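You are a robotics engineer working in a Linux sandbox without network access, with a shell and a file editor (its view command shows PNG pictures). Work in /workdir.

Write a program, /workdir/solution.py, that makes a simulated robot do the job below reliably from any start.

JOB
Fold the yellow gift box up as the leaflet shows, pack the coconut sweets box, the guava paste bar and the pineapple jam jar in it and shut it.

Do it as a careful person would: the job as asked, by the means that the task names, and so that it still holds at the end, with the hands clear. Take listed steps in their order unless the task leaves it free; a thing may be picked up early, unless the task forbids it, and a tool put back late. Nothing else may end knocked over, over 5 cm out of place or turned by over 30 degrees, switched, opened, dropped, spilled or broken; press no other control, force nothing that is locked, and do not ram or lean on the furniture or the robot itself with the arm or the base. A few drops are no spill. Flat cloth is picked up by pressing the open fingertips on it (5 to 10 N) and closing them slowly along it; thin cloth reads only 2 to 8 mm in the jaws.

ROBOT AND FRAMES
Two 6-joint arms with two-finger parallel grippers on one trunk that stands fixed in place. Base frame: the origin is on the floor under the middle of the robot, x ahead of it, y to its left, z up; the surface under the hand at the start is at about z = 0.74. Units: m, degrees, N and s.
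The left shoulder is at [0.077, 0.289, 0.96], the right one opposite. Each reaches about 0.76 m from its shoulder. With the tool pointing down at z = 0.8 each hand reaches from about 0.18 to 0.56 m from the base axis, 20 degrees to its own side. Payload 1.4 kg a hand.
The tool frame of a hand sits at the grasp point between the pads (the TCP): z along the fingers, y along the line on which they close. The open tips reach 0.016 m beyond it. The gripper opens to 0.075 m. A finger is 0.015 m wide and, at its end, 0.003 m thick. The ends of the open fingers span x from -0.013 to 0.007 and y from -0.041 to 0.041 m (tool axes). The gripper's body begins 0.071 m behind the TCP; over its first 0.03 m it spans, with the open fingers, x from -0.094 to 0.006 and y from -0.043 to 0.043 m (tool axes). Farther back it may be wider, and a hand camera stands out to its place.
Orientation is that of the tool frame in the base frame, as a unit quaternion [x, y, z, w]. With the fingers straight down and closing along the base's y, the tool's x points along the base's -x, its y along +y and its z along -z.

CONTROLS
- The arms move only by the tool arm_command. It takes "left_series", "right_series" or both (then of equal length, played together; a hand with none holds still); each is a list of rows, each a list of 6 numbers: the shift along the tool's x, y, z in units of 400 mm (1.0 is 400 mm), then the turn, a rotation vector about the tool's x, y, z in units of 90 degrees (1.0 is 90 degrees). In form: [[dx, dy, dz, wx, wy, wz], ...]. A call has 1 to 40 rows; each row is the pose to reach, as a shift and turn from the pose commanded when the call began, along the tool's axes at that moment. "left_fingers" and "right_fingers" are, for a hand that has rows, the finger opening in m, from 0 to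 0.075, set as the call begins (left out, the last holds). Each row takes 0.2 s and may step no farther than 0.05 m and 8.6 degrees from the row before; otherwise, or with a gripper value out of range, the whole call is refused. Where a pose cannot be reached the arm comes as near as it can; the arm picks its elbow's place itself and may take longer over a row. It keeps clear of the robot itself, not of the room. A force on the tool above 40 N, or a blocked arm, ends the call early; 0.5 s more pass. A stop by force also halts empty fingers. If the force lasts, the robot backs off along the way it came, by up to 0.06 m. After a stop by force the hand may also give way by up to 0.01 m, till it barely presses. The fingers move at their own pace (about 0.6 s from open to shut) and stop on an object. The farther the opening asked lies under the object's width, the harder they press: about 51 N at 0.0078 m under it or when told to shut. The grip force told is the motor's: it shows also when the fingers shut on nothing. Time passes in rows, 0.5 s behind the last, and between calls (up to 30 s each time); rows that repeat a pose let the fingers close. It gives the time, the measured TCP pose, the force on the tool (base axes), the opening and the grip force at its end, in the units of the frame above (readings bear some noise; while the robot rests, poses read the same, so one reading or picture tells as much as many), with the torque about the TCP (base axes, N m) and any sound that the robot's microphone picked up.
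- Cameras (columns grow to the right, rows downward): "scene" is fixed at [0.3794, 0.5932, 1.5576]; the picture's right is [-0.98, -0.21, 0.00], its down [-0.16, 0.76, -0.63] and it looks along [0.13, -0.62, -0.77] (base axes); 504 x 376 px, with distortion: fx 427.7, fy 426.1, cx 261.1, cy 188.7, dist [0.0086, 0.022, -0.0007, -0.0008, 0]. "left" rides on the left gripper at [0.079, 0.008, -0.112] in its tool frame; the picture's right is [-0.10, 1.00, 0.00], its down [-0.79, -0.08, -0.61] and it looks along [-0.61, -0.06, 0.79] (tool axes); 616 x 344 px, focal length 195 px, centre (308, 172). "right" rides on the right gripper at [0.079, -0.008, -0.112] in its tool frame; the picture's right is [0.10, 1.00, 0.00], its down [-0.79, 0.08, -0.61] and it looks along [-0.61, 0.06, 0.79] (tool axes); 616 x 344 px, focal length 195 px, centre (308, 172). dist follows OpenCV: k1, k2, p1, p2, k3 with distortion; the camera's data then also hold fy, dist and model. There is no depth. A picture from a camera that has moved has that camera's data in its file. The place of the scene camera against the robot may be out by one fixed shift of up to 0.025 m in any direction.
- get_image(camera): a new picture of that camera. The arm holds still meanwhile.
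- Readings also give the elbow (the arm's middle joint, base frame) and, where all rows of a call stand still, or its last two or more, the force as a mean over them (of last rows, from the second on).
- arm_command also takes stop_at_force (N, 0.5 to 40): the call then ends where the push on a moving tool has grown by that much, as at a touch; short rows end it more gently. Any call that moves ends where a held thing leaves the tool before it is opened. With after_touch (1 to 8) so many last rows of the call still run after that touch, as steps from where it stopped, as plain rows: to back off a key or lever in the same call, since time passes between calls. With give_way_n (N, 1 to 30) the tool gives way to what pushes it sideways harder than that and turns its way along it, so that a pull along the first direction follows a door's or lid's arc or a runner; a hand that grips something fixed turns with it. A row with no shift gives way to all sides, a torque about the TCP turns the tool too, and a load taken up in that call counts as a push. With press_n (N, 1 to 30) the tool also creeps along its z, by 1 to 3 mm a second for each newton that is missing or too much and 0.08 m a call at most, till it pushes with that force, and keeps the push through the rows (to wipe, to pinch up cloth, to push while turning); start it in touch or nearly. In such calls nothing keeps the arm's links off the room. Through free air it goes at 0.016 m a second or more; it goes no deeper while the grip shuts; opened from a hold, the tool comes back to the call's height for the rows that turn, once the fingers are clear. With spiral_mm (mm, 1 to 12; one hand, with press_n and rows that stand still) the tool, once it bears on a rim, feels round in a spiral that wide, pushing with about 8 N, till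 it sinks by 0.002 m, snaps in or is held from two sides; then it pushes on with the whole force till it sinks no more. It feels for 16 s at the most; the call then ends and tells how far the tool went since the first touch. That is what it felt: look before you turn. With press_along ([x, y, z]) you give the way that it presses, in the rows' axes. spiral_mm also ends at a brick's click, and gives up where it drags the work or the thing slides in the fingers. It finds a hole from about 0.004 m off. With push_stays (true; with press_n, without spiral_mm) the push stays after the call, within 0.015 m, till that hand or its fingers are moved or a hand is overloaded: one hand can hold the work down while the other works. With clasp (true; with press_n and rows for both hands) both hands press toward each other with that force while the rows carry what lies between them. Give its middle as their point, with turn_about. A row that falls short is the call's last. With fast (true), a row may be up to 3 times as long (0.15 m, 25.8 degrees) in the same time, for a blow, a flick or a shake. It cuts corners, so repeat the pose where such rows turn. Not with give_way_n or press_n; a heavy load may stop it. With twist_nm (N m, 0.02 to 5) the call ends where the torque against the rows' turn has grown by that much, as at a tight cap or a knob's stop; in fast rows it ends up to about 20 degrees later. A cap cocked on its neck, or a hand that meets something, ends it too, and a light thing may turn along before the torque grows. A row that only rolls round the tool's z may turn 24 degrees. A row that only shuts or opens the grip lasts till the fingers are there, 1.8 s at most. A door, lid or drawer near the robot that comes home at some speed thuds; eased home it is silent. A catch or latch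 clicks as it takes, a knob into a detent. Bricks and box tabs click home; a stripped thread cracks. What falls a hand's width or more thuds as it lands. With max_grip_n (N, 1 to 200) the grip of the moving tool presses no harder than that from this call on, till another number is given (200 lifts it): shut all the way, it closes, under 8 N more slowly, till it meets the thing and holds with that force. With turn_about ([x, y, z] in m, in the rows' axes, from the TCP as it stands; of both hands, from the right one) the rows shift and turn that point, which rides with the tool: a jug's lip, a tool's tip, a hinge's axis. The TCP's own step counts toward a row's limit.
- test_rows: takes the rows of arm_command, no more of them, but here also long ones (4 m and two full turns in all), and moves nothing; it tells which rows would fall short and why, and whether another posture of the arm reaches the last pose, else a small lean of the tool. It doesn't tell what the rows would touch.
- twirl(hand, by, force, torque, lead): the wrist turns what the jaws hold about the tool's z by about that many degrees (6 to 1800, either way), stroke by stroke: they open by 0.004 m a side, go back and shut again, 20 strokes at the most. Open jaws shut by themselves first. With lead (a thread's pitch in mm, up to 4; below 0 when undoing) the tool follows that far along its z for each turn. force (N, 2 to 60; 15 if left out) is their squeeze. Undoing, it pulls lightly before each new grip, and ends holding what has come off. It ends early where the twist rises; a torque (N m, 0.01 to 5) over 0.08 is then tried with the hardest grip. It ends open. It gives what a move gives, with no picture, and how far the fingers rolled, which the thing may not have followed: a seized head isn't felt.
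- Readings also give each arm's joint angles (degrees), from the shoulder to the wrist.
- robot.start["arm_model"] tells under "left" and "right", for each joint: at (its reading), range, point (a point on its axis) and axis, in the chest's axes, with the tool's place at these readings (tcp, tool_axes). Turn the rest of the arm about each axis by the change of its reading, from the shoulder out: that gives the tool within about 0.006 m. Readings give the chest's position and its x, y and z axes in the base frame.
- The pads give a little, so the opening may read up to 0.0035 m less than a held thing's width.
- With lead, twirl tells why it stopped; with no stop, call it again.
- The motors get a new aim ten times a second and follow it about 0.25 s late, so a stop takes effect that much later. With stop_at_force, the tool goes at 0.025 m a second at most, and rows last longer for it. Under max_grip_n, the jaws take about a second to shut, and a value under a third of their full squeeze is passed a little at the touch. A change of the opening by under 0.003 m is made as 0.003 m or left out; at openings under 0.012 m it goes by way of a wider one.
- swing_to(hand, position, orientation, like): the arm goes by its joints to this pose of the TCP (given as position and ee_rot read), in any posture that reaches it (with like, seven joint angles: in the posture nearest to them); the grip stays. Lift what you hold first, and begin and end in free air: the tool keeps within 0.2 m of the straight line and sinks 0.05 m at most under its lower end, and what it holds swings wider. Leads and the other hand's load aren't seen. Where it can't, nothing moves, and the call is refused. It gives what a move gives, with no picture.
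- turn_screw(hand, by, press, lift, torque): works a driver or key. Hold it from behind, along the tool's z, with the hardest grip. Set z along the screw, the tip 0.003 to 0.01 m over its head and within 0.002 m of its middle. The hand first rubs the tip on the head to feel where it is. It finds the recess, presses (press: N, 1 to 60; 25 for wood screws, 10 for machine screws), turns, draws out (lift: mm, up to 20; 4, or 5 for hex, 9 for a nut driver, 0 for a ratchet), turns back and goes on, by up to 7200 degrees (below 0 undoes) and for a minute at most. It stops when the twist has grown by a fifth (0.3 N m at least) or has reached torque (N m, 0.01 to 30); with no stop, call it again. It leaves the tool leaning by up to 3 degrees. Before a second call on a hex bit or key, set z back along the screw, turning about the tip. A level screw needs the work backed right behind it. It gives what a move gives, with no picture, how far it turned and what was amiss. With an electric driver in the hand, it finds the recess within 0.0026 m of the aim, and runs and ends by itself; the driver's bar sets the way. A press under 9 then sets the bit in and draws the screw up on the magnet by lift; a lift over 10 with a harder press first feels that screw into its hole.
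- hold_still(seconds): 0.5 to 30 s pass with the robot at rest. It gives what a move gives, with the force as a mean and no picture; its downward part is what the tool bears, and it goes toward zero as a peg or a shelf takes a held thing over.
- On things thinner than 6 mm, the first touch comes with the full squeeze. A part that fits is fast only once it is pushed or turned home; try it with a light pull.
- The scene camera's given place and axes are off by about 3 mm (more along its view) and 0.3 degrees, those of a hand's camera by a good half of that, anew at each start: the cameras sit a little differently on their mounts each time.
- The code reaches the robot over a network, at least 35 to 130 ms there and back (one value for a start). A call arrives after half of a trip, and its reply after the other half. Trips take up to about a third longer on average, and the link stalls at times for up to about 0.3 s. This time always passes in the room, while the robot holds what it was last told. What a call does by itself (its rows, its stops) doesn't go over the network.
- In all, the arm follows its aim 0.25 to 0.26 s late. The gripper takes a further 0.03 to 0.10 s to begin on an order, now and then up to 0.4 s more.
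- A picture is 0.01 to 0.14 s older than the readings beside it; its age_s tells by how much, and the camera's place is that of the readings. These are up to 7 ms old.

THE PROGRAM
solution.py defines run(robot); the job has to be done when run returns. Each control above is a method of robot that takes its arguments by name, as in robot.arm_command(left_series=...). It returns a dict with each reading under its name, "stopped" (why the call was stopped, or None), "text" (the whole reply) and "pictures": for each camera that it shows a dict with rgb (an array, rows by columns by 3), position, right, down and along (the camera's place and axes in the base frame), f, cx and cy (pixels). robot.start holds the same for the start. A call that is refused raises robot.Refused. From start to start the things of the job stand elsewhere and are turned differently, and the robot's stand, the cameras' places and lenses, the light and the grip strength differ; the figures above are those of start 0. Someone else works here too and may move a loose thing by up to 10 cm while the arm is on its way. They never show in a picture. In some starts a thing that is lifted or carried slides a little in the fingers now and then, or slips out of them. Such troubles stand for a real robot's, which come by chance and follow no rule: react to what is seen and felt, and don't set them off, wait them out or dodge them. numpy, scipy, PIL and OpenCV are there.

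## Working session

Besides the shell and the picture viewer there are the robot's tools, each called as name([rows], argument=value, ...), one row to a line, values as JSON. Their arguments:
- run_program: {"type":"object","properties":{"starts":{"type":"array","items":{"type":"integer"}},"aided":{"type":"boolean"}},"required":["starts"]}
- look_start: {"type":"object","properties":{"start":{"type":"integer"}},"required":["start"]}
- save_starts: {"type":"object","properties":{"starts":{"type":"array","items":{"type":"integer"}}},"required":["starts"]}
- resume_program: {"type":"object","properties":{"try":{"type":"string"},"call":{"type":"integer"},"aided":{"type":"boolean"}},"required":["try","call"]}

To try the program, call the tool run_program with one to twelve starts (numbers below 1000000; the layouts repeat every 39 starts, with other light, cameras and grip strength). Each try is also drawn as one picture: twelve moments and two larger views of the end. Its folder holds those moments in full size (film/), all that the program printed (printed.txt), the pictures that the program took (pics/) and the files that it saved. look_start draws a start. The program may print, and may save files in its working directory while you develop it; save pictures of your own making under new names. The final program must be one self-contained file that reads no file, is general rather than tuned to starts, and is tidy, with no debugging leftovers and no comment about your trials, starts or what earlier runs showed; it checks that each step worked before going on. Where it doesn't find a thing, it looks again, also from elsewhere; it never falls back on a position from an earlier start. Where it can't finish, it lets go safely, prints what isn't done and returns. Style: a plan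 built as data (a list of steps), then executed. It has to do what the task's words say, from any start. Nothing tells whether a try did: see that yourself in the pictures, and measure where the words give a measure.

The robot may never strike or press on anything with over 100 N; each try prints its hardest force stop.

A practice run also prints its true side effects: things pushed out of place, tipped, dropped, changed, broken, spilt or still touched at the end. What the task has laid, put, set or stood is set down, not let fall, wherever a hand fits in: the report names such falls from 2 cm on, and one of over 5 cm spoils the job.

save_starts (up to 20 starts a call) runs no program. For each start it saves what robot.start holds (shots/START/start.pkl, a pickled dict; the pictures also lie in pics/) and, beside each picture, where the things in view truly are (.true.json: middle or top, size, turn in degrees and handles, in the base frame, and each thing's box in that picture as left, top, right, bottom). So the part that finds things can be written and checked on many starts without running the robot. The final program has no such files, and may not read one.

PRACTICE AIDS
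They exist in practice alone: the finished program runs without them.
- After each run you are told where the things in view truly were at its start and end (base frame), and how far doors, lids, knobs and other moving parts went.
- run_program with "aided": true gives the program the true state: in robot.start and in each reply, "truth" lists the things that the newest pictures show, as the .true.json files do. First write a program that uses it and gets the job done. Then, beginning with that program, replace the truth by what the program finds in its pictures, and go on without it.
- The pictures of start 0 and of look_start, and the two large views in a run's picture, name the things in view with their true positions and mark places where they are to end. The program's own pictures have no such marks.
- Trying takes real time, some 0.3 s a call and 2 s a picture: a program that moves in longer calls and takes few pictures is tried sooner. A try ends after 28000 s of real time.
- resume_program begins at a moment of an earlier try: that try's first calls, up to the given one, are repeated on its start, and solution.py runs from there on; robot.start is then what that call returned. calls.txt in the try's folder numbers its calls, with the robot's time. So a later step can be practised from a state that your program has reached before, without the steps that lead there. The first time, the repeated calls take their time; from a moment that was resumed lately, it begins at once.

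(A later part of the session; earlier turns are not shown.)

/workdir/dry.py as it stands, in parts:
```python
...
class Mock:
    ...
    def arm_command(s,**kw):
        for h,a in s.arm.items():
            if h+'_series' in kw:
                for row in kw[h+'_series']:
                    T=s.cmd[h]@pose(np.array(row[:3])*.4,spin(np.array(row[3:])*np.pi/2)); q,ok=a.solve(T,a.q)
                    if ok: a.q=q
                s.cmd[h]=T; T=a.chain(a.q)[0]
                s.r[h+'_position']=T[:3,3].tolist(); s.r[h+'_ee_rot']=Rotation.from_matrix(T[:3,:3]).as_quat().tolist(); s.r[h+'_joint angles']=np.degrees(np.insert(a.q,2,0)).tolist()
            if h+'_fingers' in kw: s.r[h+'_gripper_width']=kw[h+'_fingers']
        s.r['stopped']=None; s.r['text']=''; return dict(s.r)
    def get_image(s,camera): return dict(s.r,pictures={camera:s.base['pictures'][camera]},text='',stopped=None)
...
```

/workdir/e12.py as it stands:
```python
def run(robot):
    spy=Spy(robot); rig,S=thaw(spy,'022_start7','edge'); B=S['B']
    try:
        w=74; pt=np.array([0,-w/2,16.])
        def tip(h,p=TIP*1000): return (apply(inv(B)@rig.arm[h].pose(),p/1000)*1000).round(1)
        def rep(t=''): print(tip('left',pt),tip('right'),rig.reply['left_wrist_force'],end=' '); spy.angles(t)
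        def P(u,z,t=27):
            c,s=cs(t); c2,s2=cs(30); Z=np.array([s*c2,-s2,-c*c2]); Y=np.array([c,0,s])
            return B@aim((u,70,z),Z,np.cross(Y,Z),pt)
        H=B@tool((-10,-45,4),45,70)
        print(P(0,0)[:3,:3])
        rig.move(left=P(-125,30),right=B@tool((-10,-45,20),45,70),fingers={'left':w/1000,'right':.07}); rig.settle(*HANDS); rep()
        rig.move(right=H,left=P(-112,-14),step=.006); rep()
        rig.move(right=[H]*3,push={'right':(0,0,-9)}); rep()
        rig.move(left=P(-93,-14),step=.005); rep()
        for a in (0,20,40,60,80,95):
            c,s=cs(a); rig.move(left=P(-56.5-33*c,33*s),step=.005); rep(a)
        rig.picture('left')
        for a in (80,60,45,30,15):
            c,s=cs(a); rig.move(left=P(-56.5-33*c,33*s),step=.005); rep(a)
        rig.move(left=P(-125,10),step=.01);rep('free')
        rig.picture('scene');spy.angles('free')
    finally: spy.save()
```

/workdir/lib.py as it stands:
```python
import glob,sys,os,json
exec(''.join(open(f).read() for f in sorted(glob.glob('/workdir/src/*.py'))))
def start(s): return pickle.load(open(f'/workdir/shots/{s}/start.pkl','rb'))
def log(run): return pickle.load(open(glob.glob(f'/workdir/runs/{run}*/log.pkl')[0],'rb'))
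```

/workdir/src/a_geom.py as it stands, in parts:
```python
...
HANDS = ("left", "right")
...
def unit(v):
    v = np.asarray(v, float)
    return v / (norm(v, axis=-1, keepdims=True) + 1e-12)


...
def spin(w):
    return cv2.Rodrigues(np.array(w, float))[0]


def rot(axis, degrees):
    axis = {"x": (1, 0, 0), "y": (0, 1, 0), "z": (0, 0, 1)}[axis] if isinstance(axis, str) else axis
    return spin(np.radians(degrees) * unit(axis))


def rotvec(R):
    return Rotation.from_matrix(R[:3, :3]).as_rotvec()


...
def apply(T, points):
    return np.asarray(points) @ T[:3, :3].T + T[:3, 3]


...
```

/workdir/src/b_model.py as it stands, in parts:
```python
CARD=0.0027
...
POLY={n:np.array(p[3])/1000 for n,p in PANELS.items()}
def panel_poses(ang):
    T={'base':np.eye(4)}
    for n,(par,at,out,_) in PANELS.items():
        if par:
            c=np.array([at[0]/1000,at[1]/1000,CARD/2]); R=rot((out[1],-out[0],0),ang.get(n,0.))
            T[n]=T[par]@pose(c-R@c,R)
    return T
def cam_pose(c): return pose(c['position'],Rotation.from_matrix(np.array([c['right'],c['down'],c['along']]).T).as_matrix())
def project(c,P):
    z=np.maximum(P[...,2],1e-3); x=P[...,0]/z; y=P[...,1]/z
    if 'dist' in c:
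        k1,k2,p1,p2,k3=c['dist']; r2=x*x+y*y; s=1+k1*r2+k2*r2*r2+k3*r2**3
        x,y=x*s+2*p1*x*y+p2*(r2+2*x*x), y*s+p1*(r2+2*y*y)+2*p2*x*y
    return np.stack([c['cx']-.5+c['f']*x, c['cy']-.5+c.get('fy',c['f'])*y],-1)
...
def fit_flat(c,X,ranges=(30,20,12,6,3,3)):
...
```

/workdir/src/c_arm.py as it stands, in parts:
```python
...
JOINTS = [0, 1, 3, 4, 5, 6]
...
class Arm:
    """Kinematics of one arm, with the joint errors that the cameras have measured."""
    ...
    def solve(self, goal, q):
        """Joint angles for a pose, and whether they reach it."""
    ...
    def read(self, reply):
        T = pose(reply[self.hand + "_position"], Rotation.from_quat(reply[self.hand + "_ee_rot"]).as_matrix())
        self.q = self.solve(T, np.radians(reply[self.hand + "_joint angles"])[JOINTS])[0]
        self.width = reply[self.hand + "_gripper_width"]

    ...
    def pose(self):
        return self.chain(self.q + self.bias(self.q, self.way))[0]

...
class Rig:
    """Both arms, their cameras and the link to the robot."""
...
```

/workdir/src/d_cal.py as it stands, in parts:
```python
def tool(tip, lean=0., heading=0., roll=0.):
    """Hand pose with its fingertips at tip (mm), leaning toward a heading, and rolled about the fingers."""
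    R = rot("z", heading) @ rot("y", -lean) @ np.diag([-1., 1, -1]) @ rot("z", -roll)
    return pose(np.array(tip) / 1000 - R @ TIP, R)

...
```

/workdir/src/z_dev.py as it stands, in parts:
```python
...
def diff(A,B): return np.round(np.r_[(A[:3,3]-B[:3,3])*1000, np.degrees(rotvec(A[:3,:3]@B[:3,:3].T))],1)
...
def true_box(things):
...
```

resume_program(try="022_start7", call=27, aided=true)

```text
start 7: the program crashed; ended at 45 s after 2 calls; force stops 0; side effects: none; picture: runs/024_start7/film.png
truly, at the start (base frame, m): yellow gift box middle [0.481, 0.098, 0.741], turned -84.0 degrees; coconut sweets box middle [0.59, -0.188, 0.765], turned -86.0 degrees; yellow gift box inside top [0.485, 0.099, 0.743], turned -84.0 degrees; guava paste bar middle [0.505, -0.188, 0.762], turned -86.0 degrees; pineapple jam jar middle [0.423, -0.189, 0.769], turned -89.0 degrees; yellow gift box front wall middle [0.399, 0.09, 0.741], turned to 0.0 degrees (shut 90.0, open 0.0); yellow gift box left front ear middle [0.389, 0.209, 0.741], turned to -0.0 degrees (shut 90.0, open 0.0); yellow gift box right front ear middle [0.412, -0.029, 0.741], turned to -0.0 degrees (shut 90.0, open 0.0); yellow gift box left outer wall middle [0.469, 0.222, 0.741], turned to -0.0 degrees (shut 90.0, open 0.0); yellow gift box left wall top middle [0.466, 0.25, 0.741], turned to 0.0 degrees (shut 90.0, open 0.0); sweets board middle [0.505, -0.188, 0.745], turned -89.0 degrees; yellow gift box left inner wall middle [0.463, 0.278, 0.741], turned to 0.0 degrees (shut 90.0, open 0.0); yellow gift box right inner wall middle [0.498, -0.082, 0.741], turned to 0.0 degrees (shut 90.0, open 0.0); yellow gift box right outer wall middle [0.493, -0.025, 0.741],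 turned to -0.0 degrees (shut 90.0, open 0.0); yellow gift box right wall top middle [0.496, -0.054, 0.741], turned to 0.0 degrees (shut 90.0, open 0.0); yellow gift box back wall middle [0.563, 0.106, 0.741], turned to -0.0 degrees (shut 90.0, open 0.0)
truly, at the end (base frame, m): yellow gift box middle [0.374, 0.096, 0.742], turned -77.0 degrees; coconut sweets box middle [0.59, -0.188, 0.765], turned -86.0 degrees; yellow gift box inside top [0.378, 0.097, 0.743], turned -77.0 degrees; guava paste bar middle [0.505, -0.188, 0.762], turned -86.0 degrees; pineapple jam jar middle [0.423, -0.189, 0.769], turned -89.0 degrees; yellow gift box left front ear middle [0.268, 0.194, 0.742], turned to 0.0 degrees (shut 90.0, open 0.0); yellow gift box right outer wall middle [0.403, -0.024, 0.742], turned to 0.1 degrees (shut 90.0, open 0.0); yellow gift box front wall middle [0.295, 0.078, 0.742], turned to 0.2 degrees (shut 90.0, open 0.0); yellow gift box right front ear middle [0.324, -0.039, 0.742], turned to -0.0 degrees (shut 90.0, open 0.0); yellow gift box right wall top middle [0.41, -0.052, 0.742], turned to -0.0 degrees (shut 90.0, open 0.0); yellow gift box back wall middle [0.454, 0.115, 0.742], turned to 0.1 degrees (shut 90.0, open 0.0); yellow gift box right back ear middle [0.481, -0.001, 0.742], turned to 0.0 degrees (shut 90.0, open 0.0); yellow gift box left outer wall middle [0.346, 0.217, 0.742], turned to 0.0 degrees (shut 90.0, open 0.0); yellow gift box right inner wall middle [0.416, -0.08, 0.742], turned to -0.0 degrees (shut 90.0, open 0.0); yellow gift box left wall top middle [0.339, 0.245, 0.742], turned to 0.0 degrees (shut 90.0, open 0.0); yellow gift box left inner wall middle [0.333, 0.273, 0.742], turned to 0.0 degrees (shut 90.0, open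 0.0)
truly, parts that move: yellow gift box front wall turns from 90 (shut) to 0 (open) degrees: 0 at the start, 0 to 0.2 on the way, 0.2 at the end; yellow gift box left front ear turns from 90 (shut) to 0 (open) degrees: -0 at the start, -0 to -0 on the way, 0 at the end; yellow gift box right front ear turns from 90 (shut) to 0 (open) degrees: -0 at the start, -0 to -0 on the way, -0 at the end; yellow gift box left outer wall turns from 90 (shut) to 0 (open) degrees: -0 at the start, -0 to -0 on the way, 0 at the end; yellow gift box left wall top turns from 90 (shut) to 0 (open) degrees: 0 at the start, 0 to 0 on the way, 0 at the end; yellow gift box left inner wall turns from 90 (shut) to 0 (open) degrees: 0 at the start, 0 to 0 on the way, 0 at the end; yellow gift box right inner wall turns from 90 (shut) to 0 (open) degrees: 0 at the start, 0 to 0 on the way, -0 at the end; yellow gift box right outer wall turns from 90 (shut) to 0 (open) degrees: -0 at the start, -0 to 0.1 on the way, 0.1 at the end
[[ 0.0201  0.8667  0.4984]
 [ 0.8951  0.2066 -0.3952]
 [-0.4455  0.454  -0.7716]]
  ! 29 None ["ed as far as the arm can: row 1 (row 1: the arm would meet the robot's body; short by 0.005 m and 1.0 degrees)"]
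Traceback (most recent call last):
  File "solution.py", line 392, in run
    rig.move(left=P(-125,30),right=B@tool((-10,-45,20),45,70),fingers={'left':w/1000,'right':.07}); rig.settle(*HANDS); rep()
                                                                                                    ~~~~~~~~~~^^^^^^^^
  File "solution.py", line 286, in settle
    self.move(**off, hold=1)
    ~~~~~~~~~^^^^^^^^^^^^^^^
  File "solution.py", line 272, in move
    self.take(self.robot.arm_command(**call, **options))
              ~~~~~~~~~~~~~~~~~~~~~~^^^^^^^^^^^^^^^^^^^
  File "solution.py", line 351, in call
    if 'out of reach' in r['text'] and name!='test_rows': raise RuntimeError('reach')
                                                          ^^^^^^^^^^^^^^^^^^^^^^^^^^^
RuntimeError: reach
```

```bash
cd /workdir && python3 -c "
import cv2,glob
f=sorted(glob.glob('runs/023_start7/film/*.png')); print(f, cv2.imread(f[0]).shape)
a=cv2.imread(f[6]); b=cv2.imread('runs/023_start7/pics/047_scene.png'); 
cv2.imwrite('v/a.png',cv2.resize(b,None,fx=2.4,fy=2.4,interpolation=cv2.INTER_CUBIC))
"; python3 -c "
from lib import *
m=start(7)['arm_model']['left']; print(m)"
```

```text
['runs/023_start7/film/00_19s.png', 'runs/023_start7/film/01_25s.png', 'runs/023_start7/film/02_31s.png', 'runs/023_start7/film/03_37s.png', 'runs/023_start7/film/04_40s.png', 'runs/023_start7/film/05_45s.png', 'runs/023_start7/film/06_45s.png', 'runs/023_start7/film/07_51s.png', 'runs/023_start7/film/08_56s.png', 'runs/023_start7/film/09_62s.png', 'runs/023_start7/film/10_65s.png', 'runs/023_start7/film/11_66s.png'] (400, 640, 3)
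{'at': [31.89, 17.43, 0.0, 81.28, 81.07, 90.1, 31.59], 'range': [[-148.0, 173.0], [-88.0, 118.0], [0.0, 0.0], [2.0, 175.0], [-88.0, 88.0], [2.0, 178.0], [-118.0, 118.0]], 'point': [[0.06, 0.3, -0.0409], [0.077, 0.2894, 0.0], [0.077, 0.2894, 0.0], [0.1441, 0.2476, 0.2519], [0.3574, 0.1149, 0.2741], [0.3912, 0.0939, 0.2002], [0.3578, 0.1147, 0.1648]], 'axis': [[0.0, 0.0, -1.0], [0.5283, 0.849, 0.0], [0.0, 0.0, 0.0], [0.5283, 0.849, 0.0], [0.5283, 0.849, 0.0], [0.849, -0.5283, 0.0038], [-0.0041, 0.0005, 1.0]], 'slides': [False, False, False, False, False, False, False], 'tcp': [0.3144, 0.1149, 0.0336], 'tool_axes': [[-1.0, 0.0053, -0.0041], [0.0053, 1.0, -0.0005], [0.0041, -0.0005, -1.0]]}[ WARN:0@0.025] global loadsave.cpp:275 findDecoder imread_('runs/023_start7/pics/047_scene.png'): can't open/read file: check file path/integrity
Traceback (most recent call last):
  File "<string>", line 5, in <module>
    cv2.imwrite('v/a.png',cv2.resize(b,None,fx=2.4,fy=2.4,interpolation=cv2.INTER_CUBIC))
                          ~~~~~~~~~~^^^^^^^^^^^^^^^^^^^^^^^^^^^^^^^^^^^^^^^^^^^^^^^^^^^^
cv2.error: OpenCV(4.12.0) /io/opencv/modules/imgproc/src/resize.cpp:4208: error: (-215:Assertion failed) !ssize.empty() in function 'resize'
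```

View /workdir/runs/023_start7/film.png

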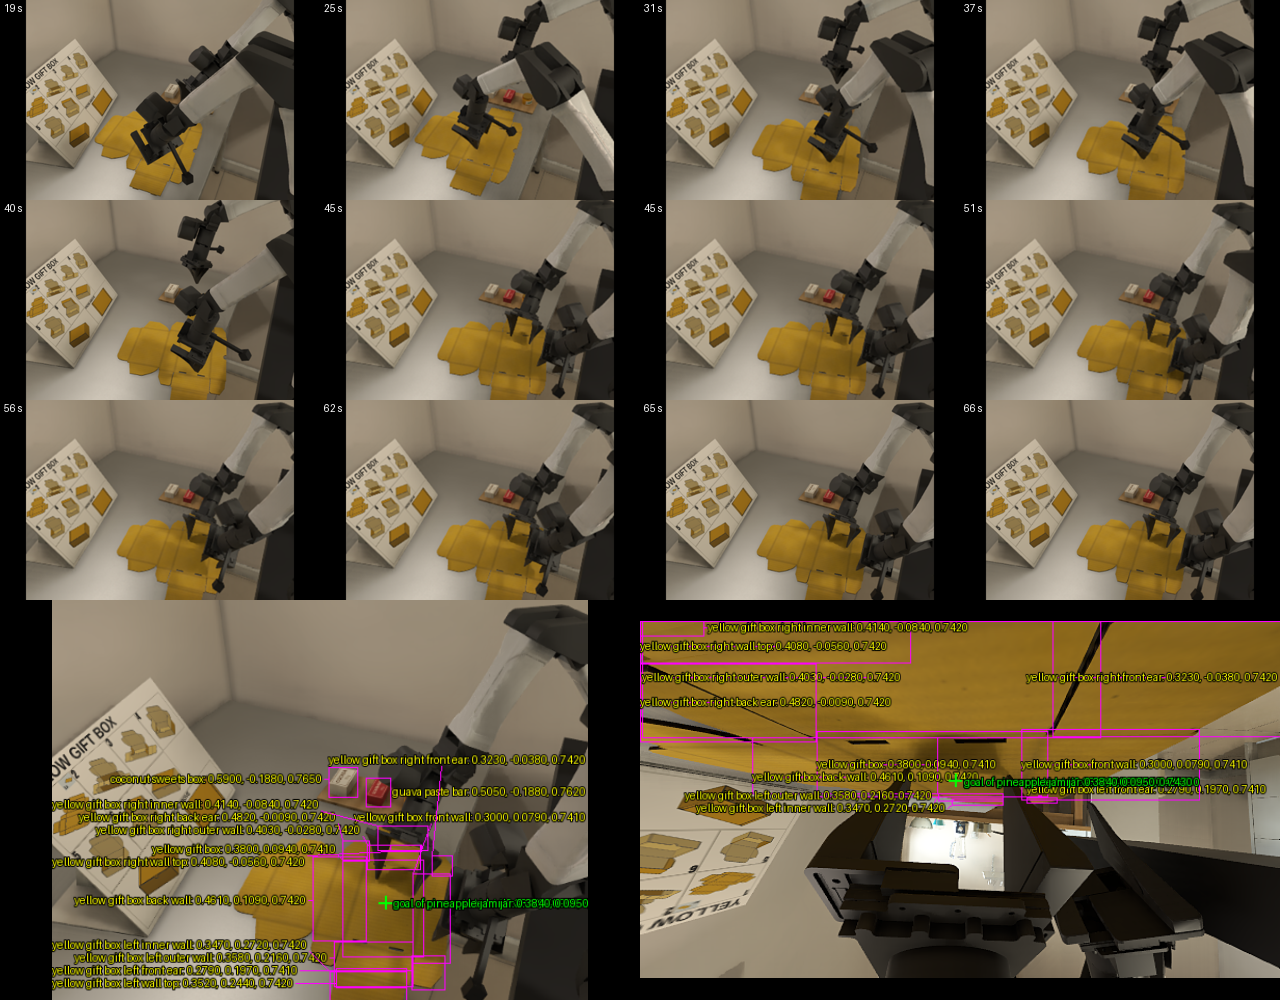

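```bash
cd /workdir && cat > e13.py <<'EOF'
import re
def run(robot):
    rig=Rig(robot); rng=np.random.default_rng(0); out=[]; U=rng.uniform
    def ok(h,T,q=None):
        a=rig.arm[h]; q,r=a.solve(T,a.q if q is None else q)
        return q if r and np.all(np.abs(q-a.limits.mean(1))<np.diff(a.limits)[:,0]/2-.05) else None
    def rows(h,Ts): return [np.r_[D[:3,3]/.4,rotvec(D)/(np.pi/2)].tolist() for D in [inv(rig.arm[h].command)@T for T in Ts]]
    t0=time.time()
    while len(out)<420:
        body=len(out)>=320
        if not body:
            p=np.array([U(340,480),U(40,180),U(750,830)]); d=np.array([U(-120,120),-U(200,300),U(-20,20)])
            a=(U(0,50),U(-110,40),U(-100,100)); b=(U(15,55),U(-10,110),U(-100,100)); e=np.array([U(-40,40),U(-10,30),U(-20,20)])
            L=[tool(p,*a)]*38; R=[tool(p+d+(e-d)*s,*b) for s in np.linspace(0,1,38)]
            L=[tool(p+[0,80,0],*a)]+L; R=[R[0]]+R
        else:
            p=np.array([400,U(0,300),U(740,800)]); a=(U(0,55),U(-80,50),U(-100,100))
            L=[tool(p-[s,0,0],*a) for s in np.linspace(0,200,39)]; R=[rig.arm['right'].command@pose((-.05,-.2,0))]*39
        Q={}
        for h,P in zip(HANDS,(L,R)):
            Q[h]=[]; q=None
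            for T in P:
                q=ok(h,T,q)
                if q is None: break
                Q[h].append(q)
        n=min(len(v) for v in Q.values())
        if n<25: continue
        r=robot.test_rows(left_series=rows('left',L[:n]),right_series=rows('right',R[:n]))
        if len(out)<3: print(r['text'][:700])
        out.append(dict(body=body,L=L[:n],R=R[:n],Q={h:v[:n] for h,v in Q.items()},text=r['text']))
    pickle.dump(out,open('oracle.pkl','wb')); print(time.time()-t0)
EOF
./mk e13.py
```

```text
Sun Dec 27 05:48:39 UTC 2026
```

run_program(starts=[7], aided=true)

```text
start 7: the program ran to its end; ended at 81 s after 420 calls; force stops 0; side effects: none; picture: runs/025_start7/film.png
truly, at the start (base frame, m): yellow gift box middle [0.481, 0.098, 0.741], turned -84.0 degrees; coconut sweets box middle [0.59, -0.188, 0.765], turned -86.0 degrees; yellow gift box inside top [0.485, 0.099, 0.743], turned -84.0 degrees; guava paste bar middle [0.505, -0.188, 0.762], turned -86.0 degrees; pineapple jam jar middle [0.423, -0.189, 0.769], turned -89.0 degrees; yellow gift box front wall middle [0.399, 0.09, 0.741], turned to 0.0 degrees (shut 90.0, open 0.0); yellow gift box left front ear middle [0.389, 0.209, 0.741], turned to -0.0 degrees (shut 90.0, open 0.0); yellow gift box right front ear middle [0.412, -0.029, 0.741], turned to -0.0 degrees (shut 90.0, open 0.0); yellow gift box left outer wall middle [0.469, 0.222, 0.741], turned to -0.0 degrees (shut 90.0, open 0.0); yellow gift box left wall top middle [0.466, 0.25, 0.741], turned to 0.0 degrees (shut 90.0, open 0.0); sweets board middle [0.505, -0.188, 0.745], turned -89.0 degrees; yellow gift box left inner wall middle [0.463, 0.278, 0.741], turned to 0.0 degrees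 (shut 90.0, open 0.0); yellow gift box right inner wall middle [0.498, -0.082, 0.741], turned to 0.0 degrees (shut 90.0, open 0.0); yellow gift box right outer wall middle [0.493, -0.025, 0.741], turned to -0.0 degrees (shut 90.0, open 0.0); yellow gift box right wall top middle [0.496, -0.054, 0.741], turned to 0.0 degrees (shut 90.0, open 0.0); yellow gift box back wall middle [0.563, 0.106, 0.741], turned to -0.0 degrees (shut 90.0, open 0.0)
truly, at the end (base frame, m): yellow gift box middle [0.481, 0.098, 0.741], turned -84.0 degrees; coconut sweets box middle [0.59, -0.188, 0.765], turned -86.0 degrees; yellow gift box inside top [0.485, 0.099, 0.743], turned -84.0 degrees; guava paste bar middle [0.505, -0.188, 0.762], turned -86.0 degrees; pineapple jam jar middle [0.423, -0.189, 0.769], turned -89.0 degrees; yellow gift box front wall middle [0.399, 0.09, 0.741], turned to 0.0 degrees (shut 90.0, open 0.0); yellow gift box left front ear middle [0.389, 0.209, 0.741], turned to -0.0 degrees (shut 90.0, open 0.0); yellow gift box right front ear middle [0.412, -0.029, 0.741], turned to -0.0 degrees (shut 90.0, open 0.0); yellow gift box left outer wall middle [0.469, 0.222, 0.741], turned to -0.0 degrees (shut 90.0, open 0.0); yellow gift box left wall top middle [0.466, 0.25, 0.741], turned to 0.0 degrees (shut 90.0, open 0.0); sweets board middle [0.505, -0.188, 0.745], turned -89.0 degrees; yellow gift box left inner wall middle [0.463, 0.278, 0.741], turned to 0.0 degrees (shut 90.0, open 0.0); yellow gift box right inner wall middle [0.498, -0.082, 0.741], turned to 0.0 degrees (shut 90.0, open 0.0); yellow gift box right outer wall middle [0.493, -0.025, 0.741], turned to -0.0 degrees (shut 90.0, open 0.0); yellow gift box right wall top middle [0.496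, -0.054, 0.741], turned to 0.0 degrees (shut 90.0, open 0.0); yellow gift box back wall middle [0.563, 0.106, 0.741], turned to -0.0 degrees (shut 90.0, open 0.0)
truly, parts that move: yellow gift box front wall turns from 90 (shut) to 0 (open) degrees: 0 at the start, 0 to 0 on the way, 0 at the end; yellow gift box left front ear turns from 90 (shut) to 0 (open) degrees: -0 at the start, -0 to -0 on the way, -0 at the end; yellow gift box right front ear turns from 90 (shut) to 0 (open) degrees: -0 at the start, -0 to -0 on the way, -0 at the end; yellow gift box left outer wall turns from 90 (shut) to 0 (open) degrees: -0 at the start, -0 to -0 on the way, -0 at the end; yellow gift box left wall top turns from 90 (shut) to 0 (open) degrees: 0 at the start, 0 to 0 on the way, 0 at the end; yellow gift box left inner wall turns from 90 (shut) to 0 (open) degrees: 0 at the start, 0 to 0 on the way, 0 at the end; yellow gift box right inner wall turns from 90 (shut) to 0 (open) degrees: 0 at the start, 0 to 0 on the way, 0 at the end; yellow gift box right outer wall turns from 90 (shut) to 0 (open) degrees: -0 at the start, -0 to -0 on the way, -0 at the end
every row is in reach
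right hand would fall short: row 30, 31, 32, 33, 34, 35, 36, 37, 38, 39 (row 30: the arm would meet the other arm; short by 0.007 m and 0.0 degrees; no clear posture reaches the last pose from here; it does with the tool turned by [2.0, -14.0, -6.0] degrees about the base axes)
right hand would fall short: row 20, 21, 22, 23, 24, 25, 26, 27, 28, 29, 30, 31, 32, 33, 34, 35, 36, 37, 38, 39 (row 20: the arm would meet the other arm; short by 0.007 m and 0.0 degrees; no clear posture reaches the last pose from here; it does with the tool turned by [9.0, 10.0, 6.0] degrees about the base axes)
119.81840181350708
```

```bash
cd /workdir && cat > geo.py <<'EOF'
"""offline collision model and viewer"""
from lib import *
from scipy.spatial import ConvexHull, cKDTree
S7=start(7); ARM={h:Arm(S7,h) for h in HANDS}
def boxpts(x,y,z): return np.array([(a,b,c) for a in x for b in y for c in z],float)
def cyl(a,b,r,n=12,r2=None):
    a,b=np.array(a,float),np.array(b,float); z=unit(b-a); x=unit(np.cross(z,[.3,.5,.81])); y=np.cross(z,x)
    t=np.linspace(0,2*np.pi,n,endpoint=False)[:,None]; ring=np.cos(t)*x+np.sin(t)*y
    return np.r_[a+ring*r,b+ring*(r2 or r)]
class Part:
    def __init__(s,name,V,gap_=.004):
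        s.name=name; s.V=V; H=ConvexHull(V); s.eq=H.equations; s.tri=H.simplices; P=[V[H.vertices]]
        for t in s.tri:
            a,b,c=V[t]; n=int(max(norm(b-a),norm(c-a),norm(c-b))/gap_)+1
            i,j=np.meshgrid(np.arange(n+1),np.arange(n+1)); m=i+j<=n
            P.append(a+np.outer(i[m]/n,b-a)+np.outer(j[m]/n,c-a))
        P=np.concatenate(P); _,k=np.unique(np.round(P/(gap_*.8)).astype(int),axis=0,return_index=True); s.P=np.r_[V[H.vertices],P[k]]
        s.eq=np.unique(np.round(s.eq,6),axis=0); s.c=V.mean(0); s.r=norm(V-s.c,axis=1).max()
    def sd(s,P): return (P@s.eq[:,:3].T+s.eq[:,3]).max(1)
SEC=[(15.5,-5,2),(0,-20,5),(-21,-42,11),(-35,-60,17),(-52,-96,24)]
def finger(sg): return [Part('finger',np.array([(x,sg*y,z) for z,x0,t in SEC[i:j] for x in (x0,6) for y in (0,t)])/1000,.002 if i==0 else .004) for i,j in ((0,3),(2,4),(3,5))]
FING={1:finger(1),-1:finger(-1)}
def hand_parts(h):
    s=1 if h=='left' else -1
    return [Part('body',boxpts((-98,6),(-43,43),(-55,-85))/1000),Part('motor',cyl((-44,0,-85),(-44,0,-135),30)/1000,.006),
      Part('stick',cyl((-20,0,-120),(85,8*s,-122),6,6)/1000),Part('camera',(boxpts((-13,13),(-13,13),(-13,13))@rot('y',-38).T+(86,8*s,-121))/1000)]
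HAND={h:hand_parts(h) for h in HANDS}
def link_parts(h):
    a=ARM[h]; p=a.points; ax=a.axes; up=unit(p[5]-a.home[:3,3]+a.home[:3,0]*.044)
    p5=p[5]+ax[5]*((p[4]-p[5])@ax[5])
    L={}
    L[5]=[Part('j6',cyl(p[5]-ax[5]*.004,p5+ax[5]*.031,.031),.007)]
    d=unit(p[4]-p5)
    L[4]=[Part('j5',cyl(p5+d*.033,p5+d*.097,.031),.007),Part('j45',np.r_[cyl(p[3]-ax[3]*.034,p[3]+ax[3]*.034,.031),cyl(p5+d*.04,p5+d*.06,.031)],.007)]
    L[3]=[Part('fore',cyl(p[3],p[2]+unit(np.cross(ax[2],p[3]-p[2]))*-.055*np.sign(np.cross(ax[2],p[3]-p[2])[2])*-1,.030),.01)]
    L[2]=[Part('upper',cyl(p[1],p[2],.032),.012)]
    return L
LINK={h:link_parts(h) for h in HANDS}
def frames(a,q):
    R,t=np.eye(3),np.zeros(3); F=[np.eye(4)]
    for i in range(6):
        pt=R@a.points[i]+t; R=R@spin(a.axes[i]*(q[i]-a.q0[i])); t=pt-R@a.points[i]; F.append(pose(t,R))
    return F
def arm_parts(h,q,w=.075,T=None):
    a=ARM[h]; out=[]
    if q is not None:
        F=frames(a,q); T=F[6]@a.home
        out+=[(p,F[k]) for k,ps in LINK[h].items() for p in ps]
    out+=[(p,T) for p in HAND[h]]+[(p,T@pose((0,sg*w/2,0))) for sg in (1,-1) for p in FING[sg]]
    return out
def dist(A,Bp,far=.06,exact=False):
    best=(far,'','')
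    for p,T in A:
        c=apply(T,p.c)
        for o,U in Bp:
            if norm(c-apply(U,o.c))-p.r-o.r>best[0]: continue
            X=inv(U)@T; P=apply(X,p.P); d=max(o.sd(P).min(),-1); 
            if d>best[0]: continue
            d2=p.sd(apply(inv(X),o.P)).min(); 
            d=max(d,d2) if min(d,d2)>0 else min(d,d2)
            if exact and 0<d<best[0]: d=cKDTree(o.P).query(P)[0].min()
            if d<best[0]: best=(d,p.name,o.name)
    return best
PANEL={n:Part(n,np.array([(*p,z) for p in P for z in (0,CARD)]),.003) for n,P in POLY.items()}
def box_parts(B,ang): return [(PANEL[n],B@T) for n,T in panel_poses(ang).items()]
def render(items,eye,at,f=900,size=(640,480),up=(0,0,1)):
    z=unit(np.array(at)-eye); x=unit(np.cross(z,up)); y=np.cross(z,x); C=inv(pose(eye,np.stack([x,y,z],1)))
    W,H=size; im=np.full((H,W,3),225,np.uint8); zb=np.zeros((H,W))
    for parts,col in items:
        for p,T in parts:
            V=apply(C@T,p.V); px=V[:,:2]/V[:,2:]*f+[W/2,H/2]; tint=.85+.3*(sum(map(ord,p.name))*7%11)/11
            for t in p.tri:
                a=px[t]; x0,y0=np.maximum(np.floor(a.min(0)),0).astype(int); x1,y1=np.minimum(np.ceil(a.max(0))+1,(W,H)).astype(int)
                if x1<=x0 or y1<=y0 or V[t,2].min()<.02: continue
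                M=np.c_[a,np.ones(3)]
                if abs(np.linalg.det(M))<1e-3: continue
                gx,gy=np.meshgrid(np.arange(x0,x1),np.arange(y0,y1)); b=np.stack([gx,gy,np.ones_like(gx)],-1)@inv(M)
                iz=b@(1/V[t,2]); m=(b.min(-1)>=-1e-6)&(iz>zb[y0:y1,x0:x1])
                n=unit(np.cross(V[t[1]]-V[t[0]],V[t[2]]-V[t[0]])); sh=.45+.55*abs(n@unit([.3,.6,.74]))
                zb[y0:y1,x0:x1][m]=iz[m]; im[y0:y1,x0:x1][m]=np.clip(np.array(col)*sh*tint,0,255)
    e=np.abs(cv2.Laplacian(zb,-1))>.004; im[e]=im[e]//2
    return im
TAB=[(Part('table',boxpts((.305,.8),(-.4,.5),(.72,.74)),.2),np.eye(4))]
def q_of(r,h): return ARM[h].solve(pose(r[h+'_position'],Rotation.from_quat(r[h+'_ee_rot']).as_matrix()),np.radians(r[h+'_joint angles'])[JOINTS])[0]
def overlay(c,Tc,parts,k=2.5):
    im=cv2.resize(c['rgb'],None,fx=k,fy=k,interpolation=cv2.INTER_CUBIC); im=(255*(im/255.)**.6).astype(np.uint8)
    for p,T in parts:
        px=(project(c,apply(inv(Tc)@T,p.V))+.5)*k-.5
        cv2.polylines(im,[cv2.convexHull(px.astype(np.float32)).round().astype(np.int32)],True,(0,255,255),1)
    return im
EOF
cat > a8.py <<'EOF'
from geo import *
S=start(7); c0=S['pictures']['scene']; B=true_box(json.load(open('shots/7/pics/000_scene.true.json'))['things'])
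X,*r=fit_flat(c0,inv(cam_pose(c0))@B); Tc=B@inv(X)
E=pickle.loads(pickle.load(open('runs/007_start7/marks.pkl','rb'))['cal'][1])['arm']
ims=[]
for run in ('018','021','023'):
    L=log(run); es=[e for e in L if 'scene' in e['r'].get('pictures',{})]
    if not es: continue
    e=es[-1]; r=[x for x in L if x['n']<e['n'] and 'left_position' in x['r']][-1]['r']; P=[]
    for h in HANDS: q=q_of(r,h); P+=arm_parts(h,q+E[h]['errors'][:6],r[h+'_gripper_width'])
    ims.append(overlay(e['r']['pictures']['scene'],Tc,P)[:,400:])
cv2.imwrite('v/a.png',np.hstack(ims)[...,::-1])
EOF
python3 a8.py
```

```text
(no output)
```

View /workdir/v/a.png

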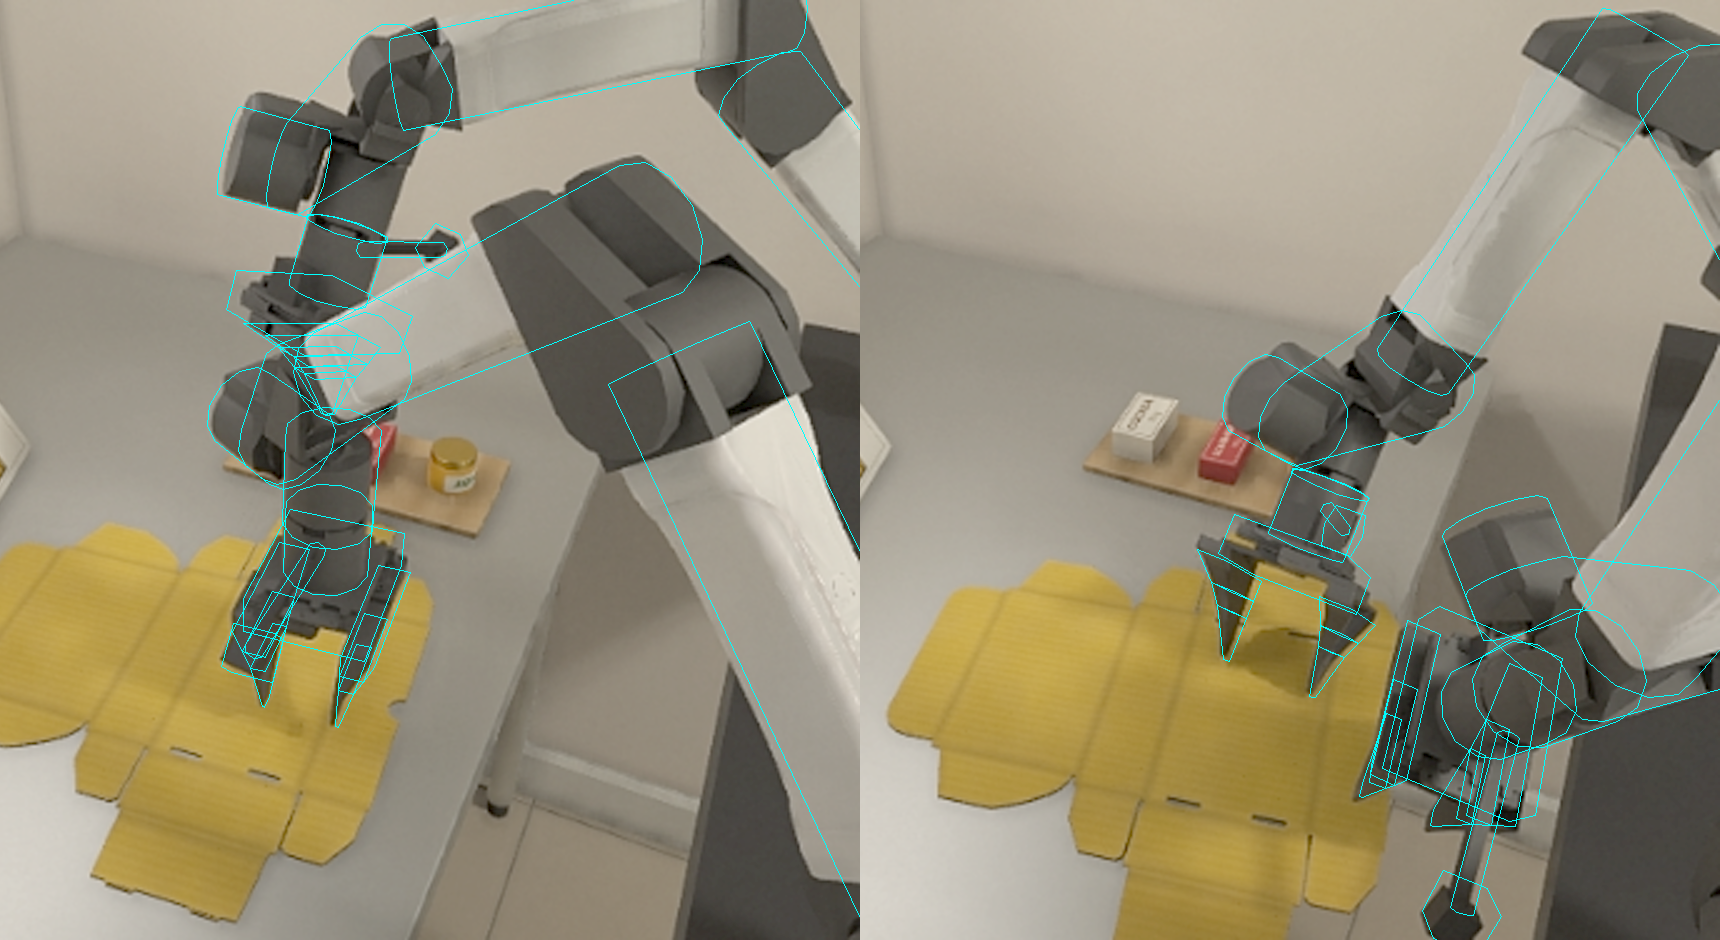

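```bash
cd /workdir && cat > a9.py <<'EOF'
from geo import *
import re,collections
O=pickle.load(open('runs/025_start7/oracle.pkl','rb')); res=collections.defaultdict(list); free=[]; bod=[]
for o in O:
    t=o['text']; m=re.search(r'(left|right) hand would fall short: row (\d+).*?\(row \d+: (.*?); short by ([\d.]+) m',t)
    if not m:
        if not o['body']:
            free.append(dist(arm_parts('left',o['Q']['left'][-1]),arm_parts('right',o['Q']['right'][-1]),exact=True))
        continue
    h,k,why,sh=m.group(1),int(m.group(2))-1,m.group(3),float(m.group(4))
    if k<3: continue
    P=o['L'] if h=='left' else o['R']; T=P[k].copy(); T[:3,3]-=unit(P[k][:3,3]-P[k-1][:3,3])*sh
    q={x:o['Q'][x][k] for x in HANDS}; q[h]=ARM[h].solve(T,q[h])[0]
    if 'other arm' in why:
        d=dist(arm_parts('left',q['left']),arm_parts('right',q['right']),far=.1,exact=True); res[tuple(sorted(d[1:]))].append(round(d[0]*1000))
    elif 'body' in why:
        best=min((apply(U,p.P)[:,0].min(),p.name,apply(U,p.P)[apply(U,p.P)[:,0].argmin()]) for p,U in arm_parts(h,q[h]) if p.name not in('upper','fore'))
        bod.append(best)
    else: res[why].append(0)
for k,v in res.items(): print(k,sorted(v))
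print('free',sorted((round(d[0]*1000),d[1],d[2]) for d in free)[:15])
for b in sorted(bod,key=lambda b:b[2][2]): print(b[1],(b[2]*1000).round())
EOF
python3 a9.py
```

```text
('body', 'finger') [-15, -15, -15, -15, -15, -15, -15, -15, -15, -15, -15, -15, -15, -15, -15, -15, -15, -15, -15, -15, -15, -15, -15, -15, -15, -15, -15, -15, -15, -15, -15, -14, -14, -13, -13, -12, -12, -12, -12, -12, -12, -11, -11, -11, -11, -10, -10, -10, -10, -9, -8, -8, -8, -8, -8, -7, -6, -6, -3, 1]
('body', 'body') [-15, -15, -15, -15, -15, -15, -15, -15, -15, -15, -15, -15, -15, -15, -15, -15, -15, -15, -15, -15, -15, -15, -15, -15, -15, -15, -15, -15, -15, -15, -15, -15, -15, -15, -15, -15, -15, -15, -15, -15, -15, -15, -15, -15, -15, -15, -15, -15, -15, -15, -15, -15, -15, -15, -15, -15, -15, -15, -15, -15, -15, -15, -15, -15, -15, -15, -15, -15, -15, -14, -14, -13, -12, -12, -11, -11, -11, -11, -11, -11, -10, -10, -10, -10, -10, -9, -9, -9, -8, -8, -7, -7, -4]
('j45', 'j5') [-11, -7, -5, 4]
('j5', 'j5') [-6, -6, -6, -6, -5, -5, -4, -4, -4, -4, -4, -4, -3, -3, -3, -2, -1, 2]
('body', 'motor') [-25, -24, -24, -24, -23, -22, -22, -20, -20, -18, -17, -16, -16, -13]
('finger', 'finger') [-8, -8, -8, -7, -7, -5, -5, -5, -4, -4]
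('j5', 'j6') [-6, -3]
('camera', 'stick') [-10]
('finger', 'motor') [-24, -21, -21, -21]
('body', 'camera') [-14, -11, -6]
('camera', 'motor') [-20, -16, -15, -14, -7]
('camera', 'camera') [-10]
('camera', 'j6') [-3]
('body', 'j45') [2]
('body', 'j5') [-5, -4]
('motor', 'stick') [-22]
free [(-25, 'finger', 'motor'), (-24, 'body', 'motor'), (-19, 'body', 'motor'), (-19, 'finger', 'motor'), (-17, 'body', 'motor'), (-17, 'body', 'motor'), (-17, 'body', 'motor'), (-17, 'finger', 'motor'), (-16, 'finger', 'motor'), (-15, 'body', 'body'), (-15, 'body', 'body'), (-15, 'body', 'body'), (-15, 'body', 'body'), (-15, 'body', 'body'), (-15, 'body', 'body')]
camera [160. -21. 799.]
finger [167. 174. 801.]
camera [160. 166. 806.]
camera [160. 341. 816.]
camera [159. 149. 821.]
finger [166.  81. 821.]
finger [167. 261. 821.]
camera [160.  56. 821.]
finger [167. 102. 826.]
camera [160. 147. 831.]
finger [166.  98. 831.]
camera [162. 325. 831.]
finger [167.  23. 832.]
camera [162. 153. 833.]
camera [161. 177. 835.]
camera [161. 330. 837.]
camera [160. 229. 837.]
finger [164.  36. 838.]
camera [160. 240. 839.]
camera [161.  69. 843.]
camera [161. 272. 847.]
camera [161. 162. 849.]
camera [160.  92. 849.]
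finger [167. 169. 849.]
finger [162.  68. 849.]
camera [160. 165. 853.]
camera [159. 161. 856.]
camera [161.  30. 857.]
finger [162.   7. 857.]
camera [160. 178. 857.]
camera [148.  50. 859.]
camera [148. 267. 863.]
camera [121. 226. 866.]
camera [152. 268. 867.]
camera [141. 112. 870.]
camera [ 91. 139. 872.]
camera [147. 281. 872.]
camera [145.  59. 873.]
camera [ 87. 168. 875.]
camera [143. 263. 875.]
camera [ 63. 104. 875.]
camera [105. 192. 876.]
camera [129.  72. 880.]
camera [ 97. 242. 880.]
camera [119. 322. 887.]
camera [131. 230. 888.]
camera [153.  49. 890.]
camera [ 81. 219. 890.]
camera [ 97. 258. 892.]
camera [ 85. 173. 892.]
camera [125. 122. 894.]
camera [104. 171. 896.]
camera [ 84. 219. 898.]
camera [156. 188. 902.]
camera [124. 232. 909.]
camera [114. 215. 913.]
camera [108. 272. 924.]
camera [107.  78. 928.]
camera [113. 290. 932.]
j45 [154. 199. 938.]
j45 [146. 151. 944.]
j45 [141. 153. 945.]
j45 [128. 171. 952.]
j45 [115. 177. 969.]
j45 [120. 209. 982.]
j45 [127. 196. 988.]
j45 [157. 148. 990.]
j45 [120. 202. 993.]
j45 [135. 234. 994.]
j45 [142. 260. 997.]
j45 [123. 127. 998.]
j45 [ 140.  136. 1005.]
j45 [ 155.  113. 1010.]
j45 [ 102.  183. 1012.]
j45 [ 152.  232. 1013.]
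j45 [ 135.  172. 1013.]
j45 [ 139.  217. 1013.]
j45 [ 165.  228. 1019.]
j45 [ 148.  188. 1028.]
j45 [ 154.  121. 1031.]
j45 [ 152.  218. 1037.]
j45 [ 167.   44. 1042.]
j45 [ 140.  258. 1043.]
j45 [ 164.  182. 1046.]
j45 [ 153.  341. 1054.]
```

```bash
cd /workdir
python3 - <<'EOF'
p='/workdir/dry.py'; s=open(p).read()
s=s.replace("from lib import *","from geo import *")
s=s.replace("        s.r['stopped']=None; s.r['text']=''; return","""        s.n=getattr(s,'n',0)+1; P={h:arm_parts(h,a.q,s.r[h+'_gripper_width']) for h,a in s.arm.items()}
        d=dist(P['left'],P['right'],far=.012)
        if d[1]: print('call',s.n,'arms',round(d[0]*1000),d[1:],file=sys.stderr)
        for h in HANDS:
            V=np.concatenate([apply(U,p.V) for p,U in P[h]]); x=V[V[:,2]<.88,0].min(initial=1)
            if x<.175: print('call',s.n,h,'body',round(x,3),file=sys.stderr)
        s.r['stopped']=None; s.r['text']=''; return""")
open(p,'w').write(s)
EOF
sed -i 's/(u,70,z)/(u,45,z)/; s/c2,s2=cs(30)/c2,s2=cs(15)/; s/(-10,-45,/(10,-70,/g; s/P(-125,30)/P(-115,30)/; s/P(-125,10)/P(-118,10)/' e12.py; ./mk e12.py; python3 dry.py 022 27
```

```text
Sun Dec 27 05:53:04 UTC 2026
dry okcall 6 arms 0 ('finger', 'finger')
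```

```bash
cd /workdir && sed -i 's/(10,-70,/(20,-80,/g; s/(u,45,z)/(u,55,z)/' e12.py; ./mk e12.py; python3 dry.py 022 27
```

```text
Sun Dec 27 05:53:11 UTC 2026
dry ok
```

resume_program(try="022_start7", call=27, aided=true)

```text
start 7: the program ran to its end; ended at 66 s after 20 calls; force stops 0; side effects: sweets box is still touched; picture: runs/026_start7/film.png
truly, at the start (base frame, m): yellow gift box middle [0.481, 0.098, 0.741], turned -84.0 degrees; coconut sweets box middle [0.59, -0.188, 0.765], turned -86.0 degrees; yellow gift box inside top [0.485, 0.099, 0.743], turned -84.0 degrees; guava paste bar middle [0.505, -0.188, 0.762], turned -86.0 degrees; pineapple jam jar middle [0.423, -0.189, 0.769], turned -89.0 degrees; yellow gift box front wall middle [0.399, 0.09, 0.741], turned to 0.0 degrees (shut 90.0, open 0.0); yellow gift box left front ear middle [0.389, 0.209, 0.741], turned to -0.0 degrees (shut 90.0, open 0.0); yellow gift box right front ear middle [0.412, -0.029, 0.741], turned to -0.0 degrees (shut 90.0, open 0.0); yellow gift box left outer wall middle [0.469, 0.222, 0.741], turned to -0.0 degrees (shut 90.0, open 0.0); yellow gift box left wall top middle [0.466, 0.25, 0.741], turned to 0.0 degrees (shut 90.0, open 0.0); sweets board middle [0.505, -0.188, 0.745], turned -89.0 degrees; yellow gift box left inner wall middle [0.463, 0.278, 0.741], turned to 0.0 degrees (shut 90.0, open 0.0); yellow gift box right inner wall middle [0.498, -0.082, 0.741], turned to 0.0 degrees (shut 90.0, open 0.0); yellow gift box right outer wall middle [0.493, -0.025, 0.741], turned to -0.0 degrees (shut 90.0, open 0.0); yellow gift box right wall top middle [0.496, -0.054, 0.741], turned to 0.0 degrees (shut 90.0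, open 0.0); yellow gift box back wall middle [0.563, 0.106, 0.741], turned to -0.0 degrees (shut 90.0, open 0.0)
truly, at the end (base frame, m): yellow gift box middle [0.383, 0.101, 0.741], turned -81.0 degrees; coconut sweets box middle [0.59, -0.188, 0.765], turned -86.0 degrees; yellow gift box inside top [0.387, 0.101, 0.743], turned -81.0 degrees; guava paste bar middle [0.505, -0.188, 0.762], turned -86.0 degrees; pineapple jam jar middle [0.423, -0.189, 0.769], turned -89.0 degrees; yellow gift box right outer wall middle [0.403, -0.022, 0.742], turned to 0.4 degrees (shut 90.0, open 0.0); yellow gift box right wall top middle [0.408, -0.05, 0.742], turned to -0.0 degrees (shut 90.0, open 0.0); yellow gift box front wall middle [0.302, 0.087, 0.741], turned to -0.0 degrees (shut 90.0, open 0.0); yellow gift box right back ear middle [0.482, -0.004, 0.742], turned to 0.4 degrees (shut 90.0, open 0.0); yellow gift box left front ear middle [0.284, 0.206, 0.742], turned to 0.0 degrees (shut 90.0, open 0.0); yellow gift box right inner wall middle [0.412, -0.078, 0.742], turned to -0.0 degrees (shut 90.0, open 0.0); yellow gift box right front ear middle [0.322, -0.03, 0.742], turned to 0.1 degrees (shut 90.0, open 0.0); yellow gift box back wall middle [0.464, 0.114, 0.741], turned to 0.0 degrees (shut 90.0, open 0.0); yellow gift box left outer wall middle [0.363, 0.223, 0.742], turned to 0.0 degrees (shut 90.0, open 0.0); yellow gift box left wall top middle [0.358, 0.252, 0.742], turned to 0.0 degrees (shut 90.0, open 0.0); yellow gift box right lid wing middle [0.562, 0.023, 0.742], turned to 0.3 degrees (shut 90.0, open 0.0)
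truly, parts that move: yellow gift box front wall turns from 90 (shut) to 0 (open) degrees: 0 at the start, 0 to 5.4 on the way, -0 at the end; yellow gift box left front ear turns from 90 (shut) to 0 (open) degrees: -0 at the start, -0 to -0 on the way, 0 at the end; yellow gift box right front ear turns from 90 (shut) to 0 (open) degrees: -0 at the start, -0 to 0.1 on the way, 0.1 at the end; yellow gift box left outer wall turns from 90 (shut) to 0 (open) degrees: -0 at the start, -0 to -0 on the way, 0 at the end; yellow gift box left wall top turns from 90 (shut) to 0 (open) degrees: 0 at the start, 0 to 0 on the way, 0 at the end; yellow gift box left inner wall turns from 90 (shut) to 0 (open) degrees: 0 at the start, 0 to 0 on the way, 0 at the end; yellow gift box right inner wall turns from 90 (shut) to 0 (open) degrees: 0 at the start, 0 to 0 on the way, -0 at the end; yellow gift box right outer wall turns from 90 (shut) to 0 (open) degrees: -0 at the start, -0 to 0.4 on the way, 0.4 at the end
[[-0.1096  0.8667  0.4866]
 [ 0.9669  0.2066 -0.1501]
 [-0.2306  0.454  -0.8606]]
[-115.1   54.6   31.4] [ 18.4 -80.5  19.4] [1.3, -1.0, -0.7] 30  [0.374, 0.096, 0.742] -77.0 0 
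[-115.3   62.   -17.9] [ 19.1 -79.9   7.4] [-0.7, -0.4, 1.0] 31  [0.375, 0.097, 0.741] -77.0 0 
[-114.6   59.9  -17.7] [ 18.3 -80.2   5. ] [0.0, -0.1, 2.1] 32  [0.375, 0.098, 0.741] -77.0 0 
[-99.   56.3 -18.2] [ 18.3 -80.2   4.9] [-2.7, 0.1, 0.1] 33  [0.375, 0.098, 0.741] -77.0 0 
[-97.4  60.5  -5.6] [ 19.3 -79.2   5.2] [-2.1, -0.8, -4.0] 34 0 [0.378, 0.1, 0.742] -78.0 0 fw=5
[-97.4  63.5   5.2] [ 18.9 -77.6   5. ] [-1.5, 0.1, -2.8] 35 20 [0.382, 0.101, 0.741] -80.0 0 fw=4
[-80.7  52.3  22.1] [ 19.  -77.4   5. ] [-1.0, -0.3, -1.0] 36 40 [0.383, 0.101, 0.741] -81.0 0 
[-72.5  52.9  28.8] [ 19.  -77.3   5. ] [-0.3, -0.4, -0.2] 37 60 [0.383, 0.101, 0.741] -81.0 0 
[-61.9  53.9  33.4] [ 19.  -77.1   5. ] [-1.0, 0.1, -0.1] 38 80 [0.383, 0.101, 0.741] -81.0 0 
[-56.5  57.7  29.1] [ 18.9 -77.    5. ] [-1.6, 0.5, 1.2] 39 95 [0.383, 0.101, 0.741] -81.0 0 
[-62.6  56.3  31.3] [ 19. -77.   5.] [1.4, -1.7, -0.6] 41 80 [0.383, 0.101, 0.741] -81.0 0 
[-74.1  56.   28.1] [ 19.  -76.9   5. ] [1.6, -0.1, -1.1] 42 60 [0.383, 0.101, 0.741] -81.0 0 
[-83.   58.8  19.9] [ 18.9 -76.7   5. ] [-0.4, -0.7, 0.8] 43 45 [0.383, 0.101, 0.741] -81.0 0 
[-87.8  59.3  13. ] [ 18.9 -76.6   5. ] [0.2, 0.2, 0.2] 44 30 [0.383, 0.101, 0.741] -81.0 0 
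[-90.8  59.3   6.2] [ 18.9 -76.5   5. ] [0.0, 0.7, 2.1] 45 15 [0.383, 0.101, 0.741] -81.0 0 
[-117.9   54.4   10.2] [ 18.9 -76.4   5. ] [0.8, -0.8, -1.2] 46 free [0.383, 0.101, 0.741] -81.0 0 
47 free [0.383, 0.101, 0.741] -81.0 0
```

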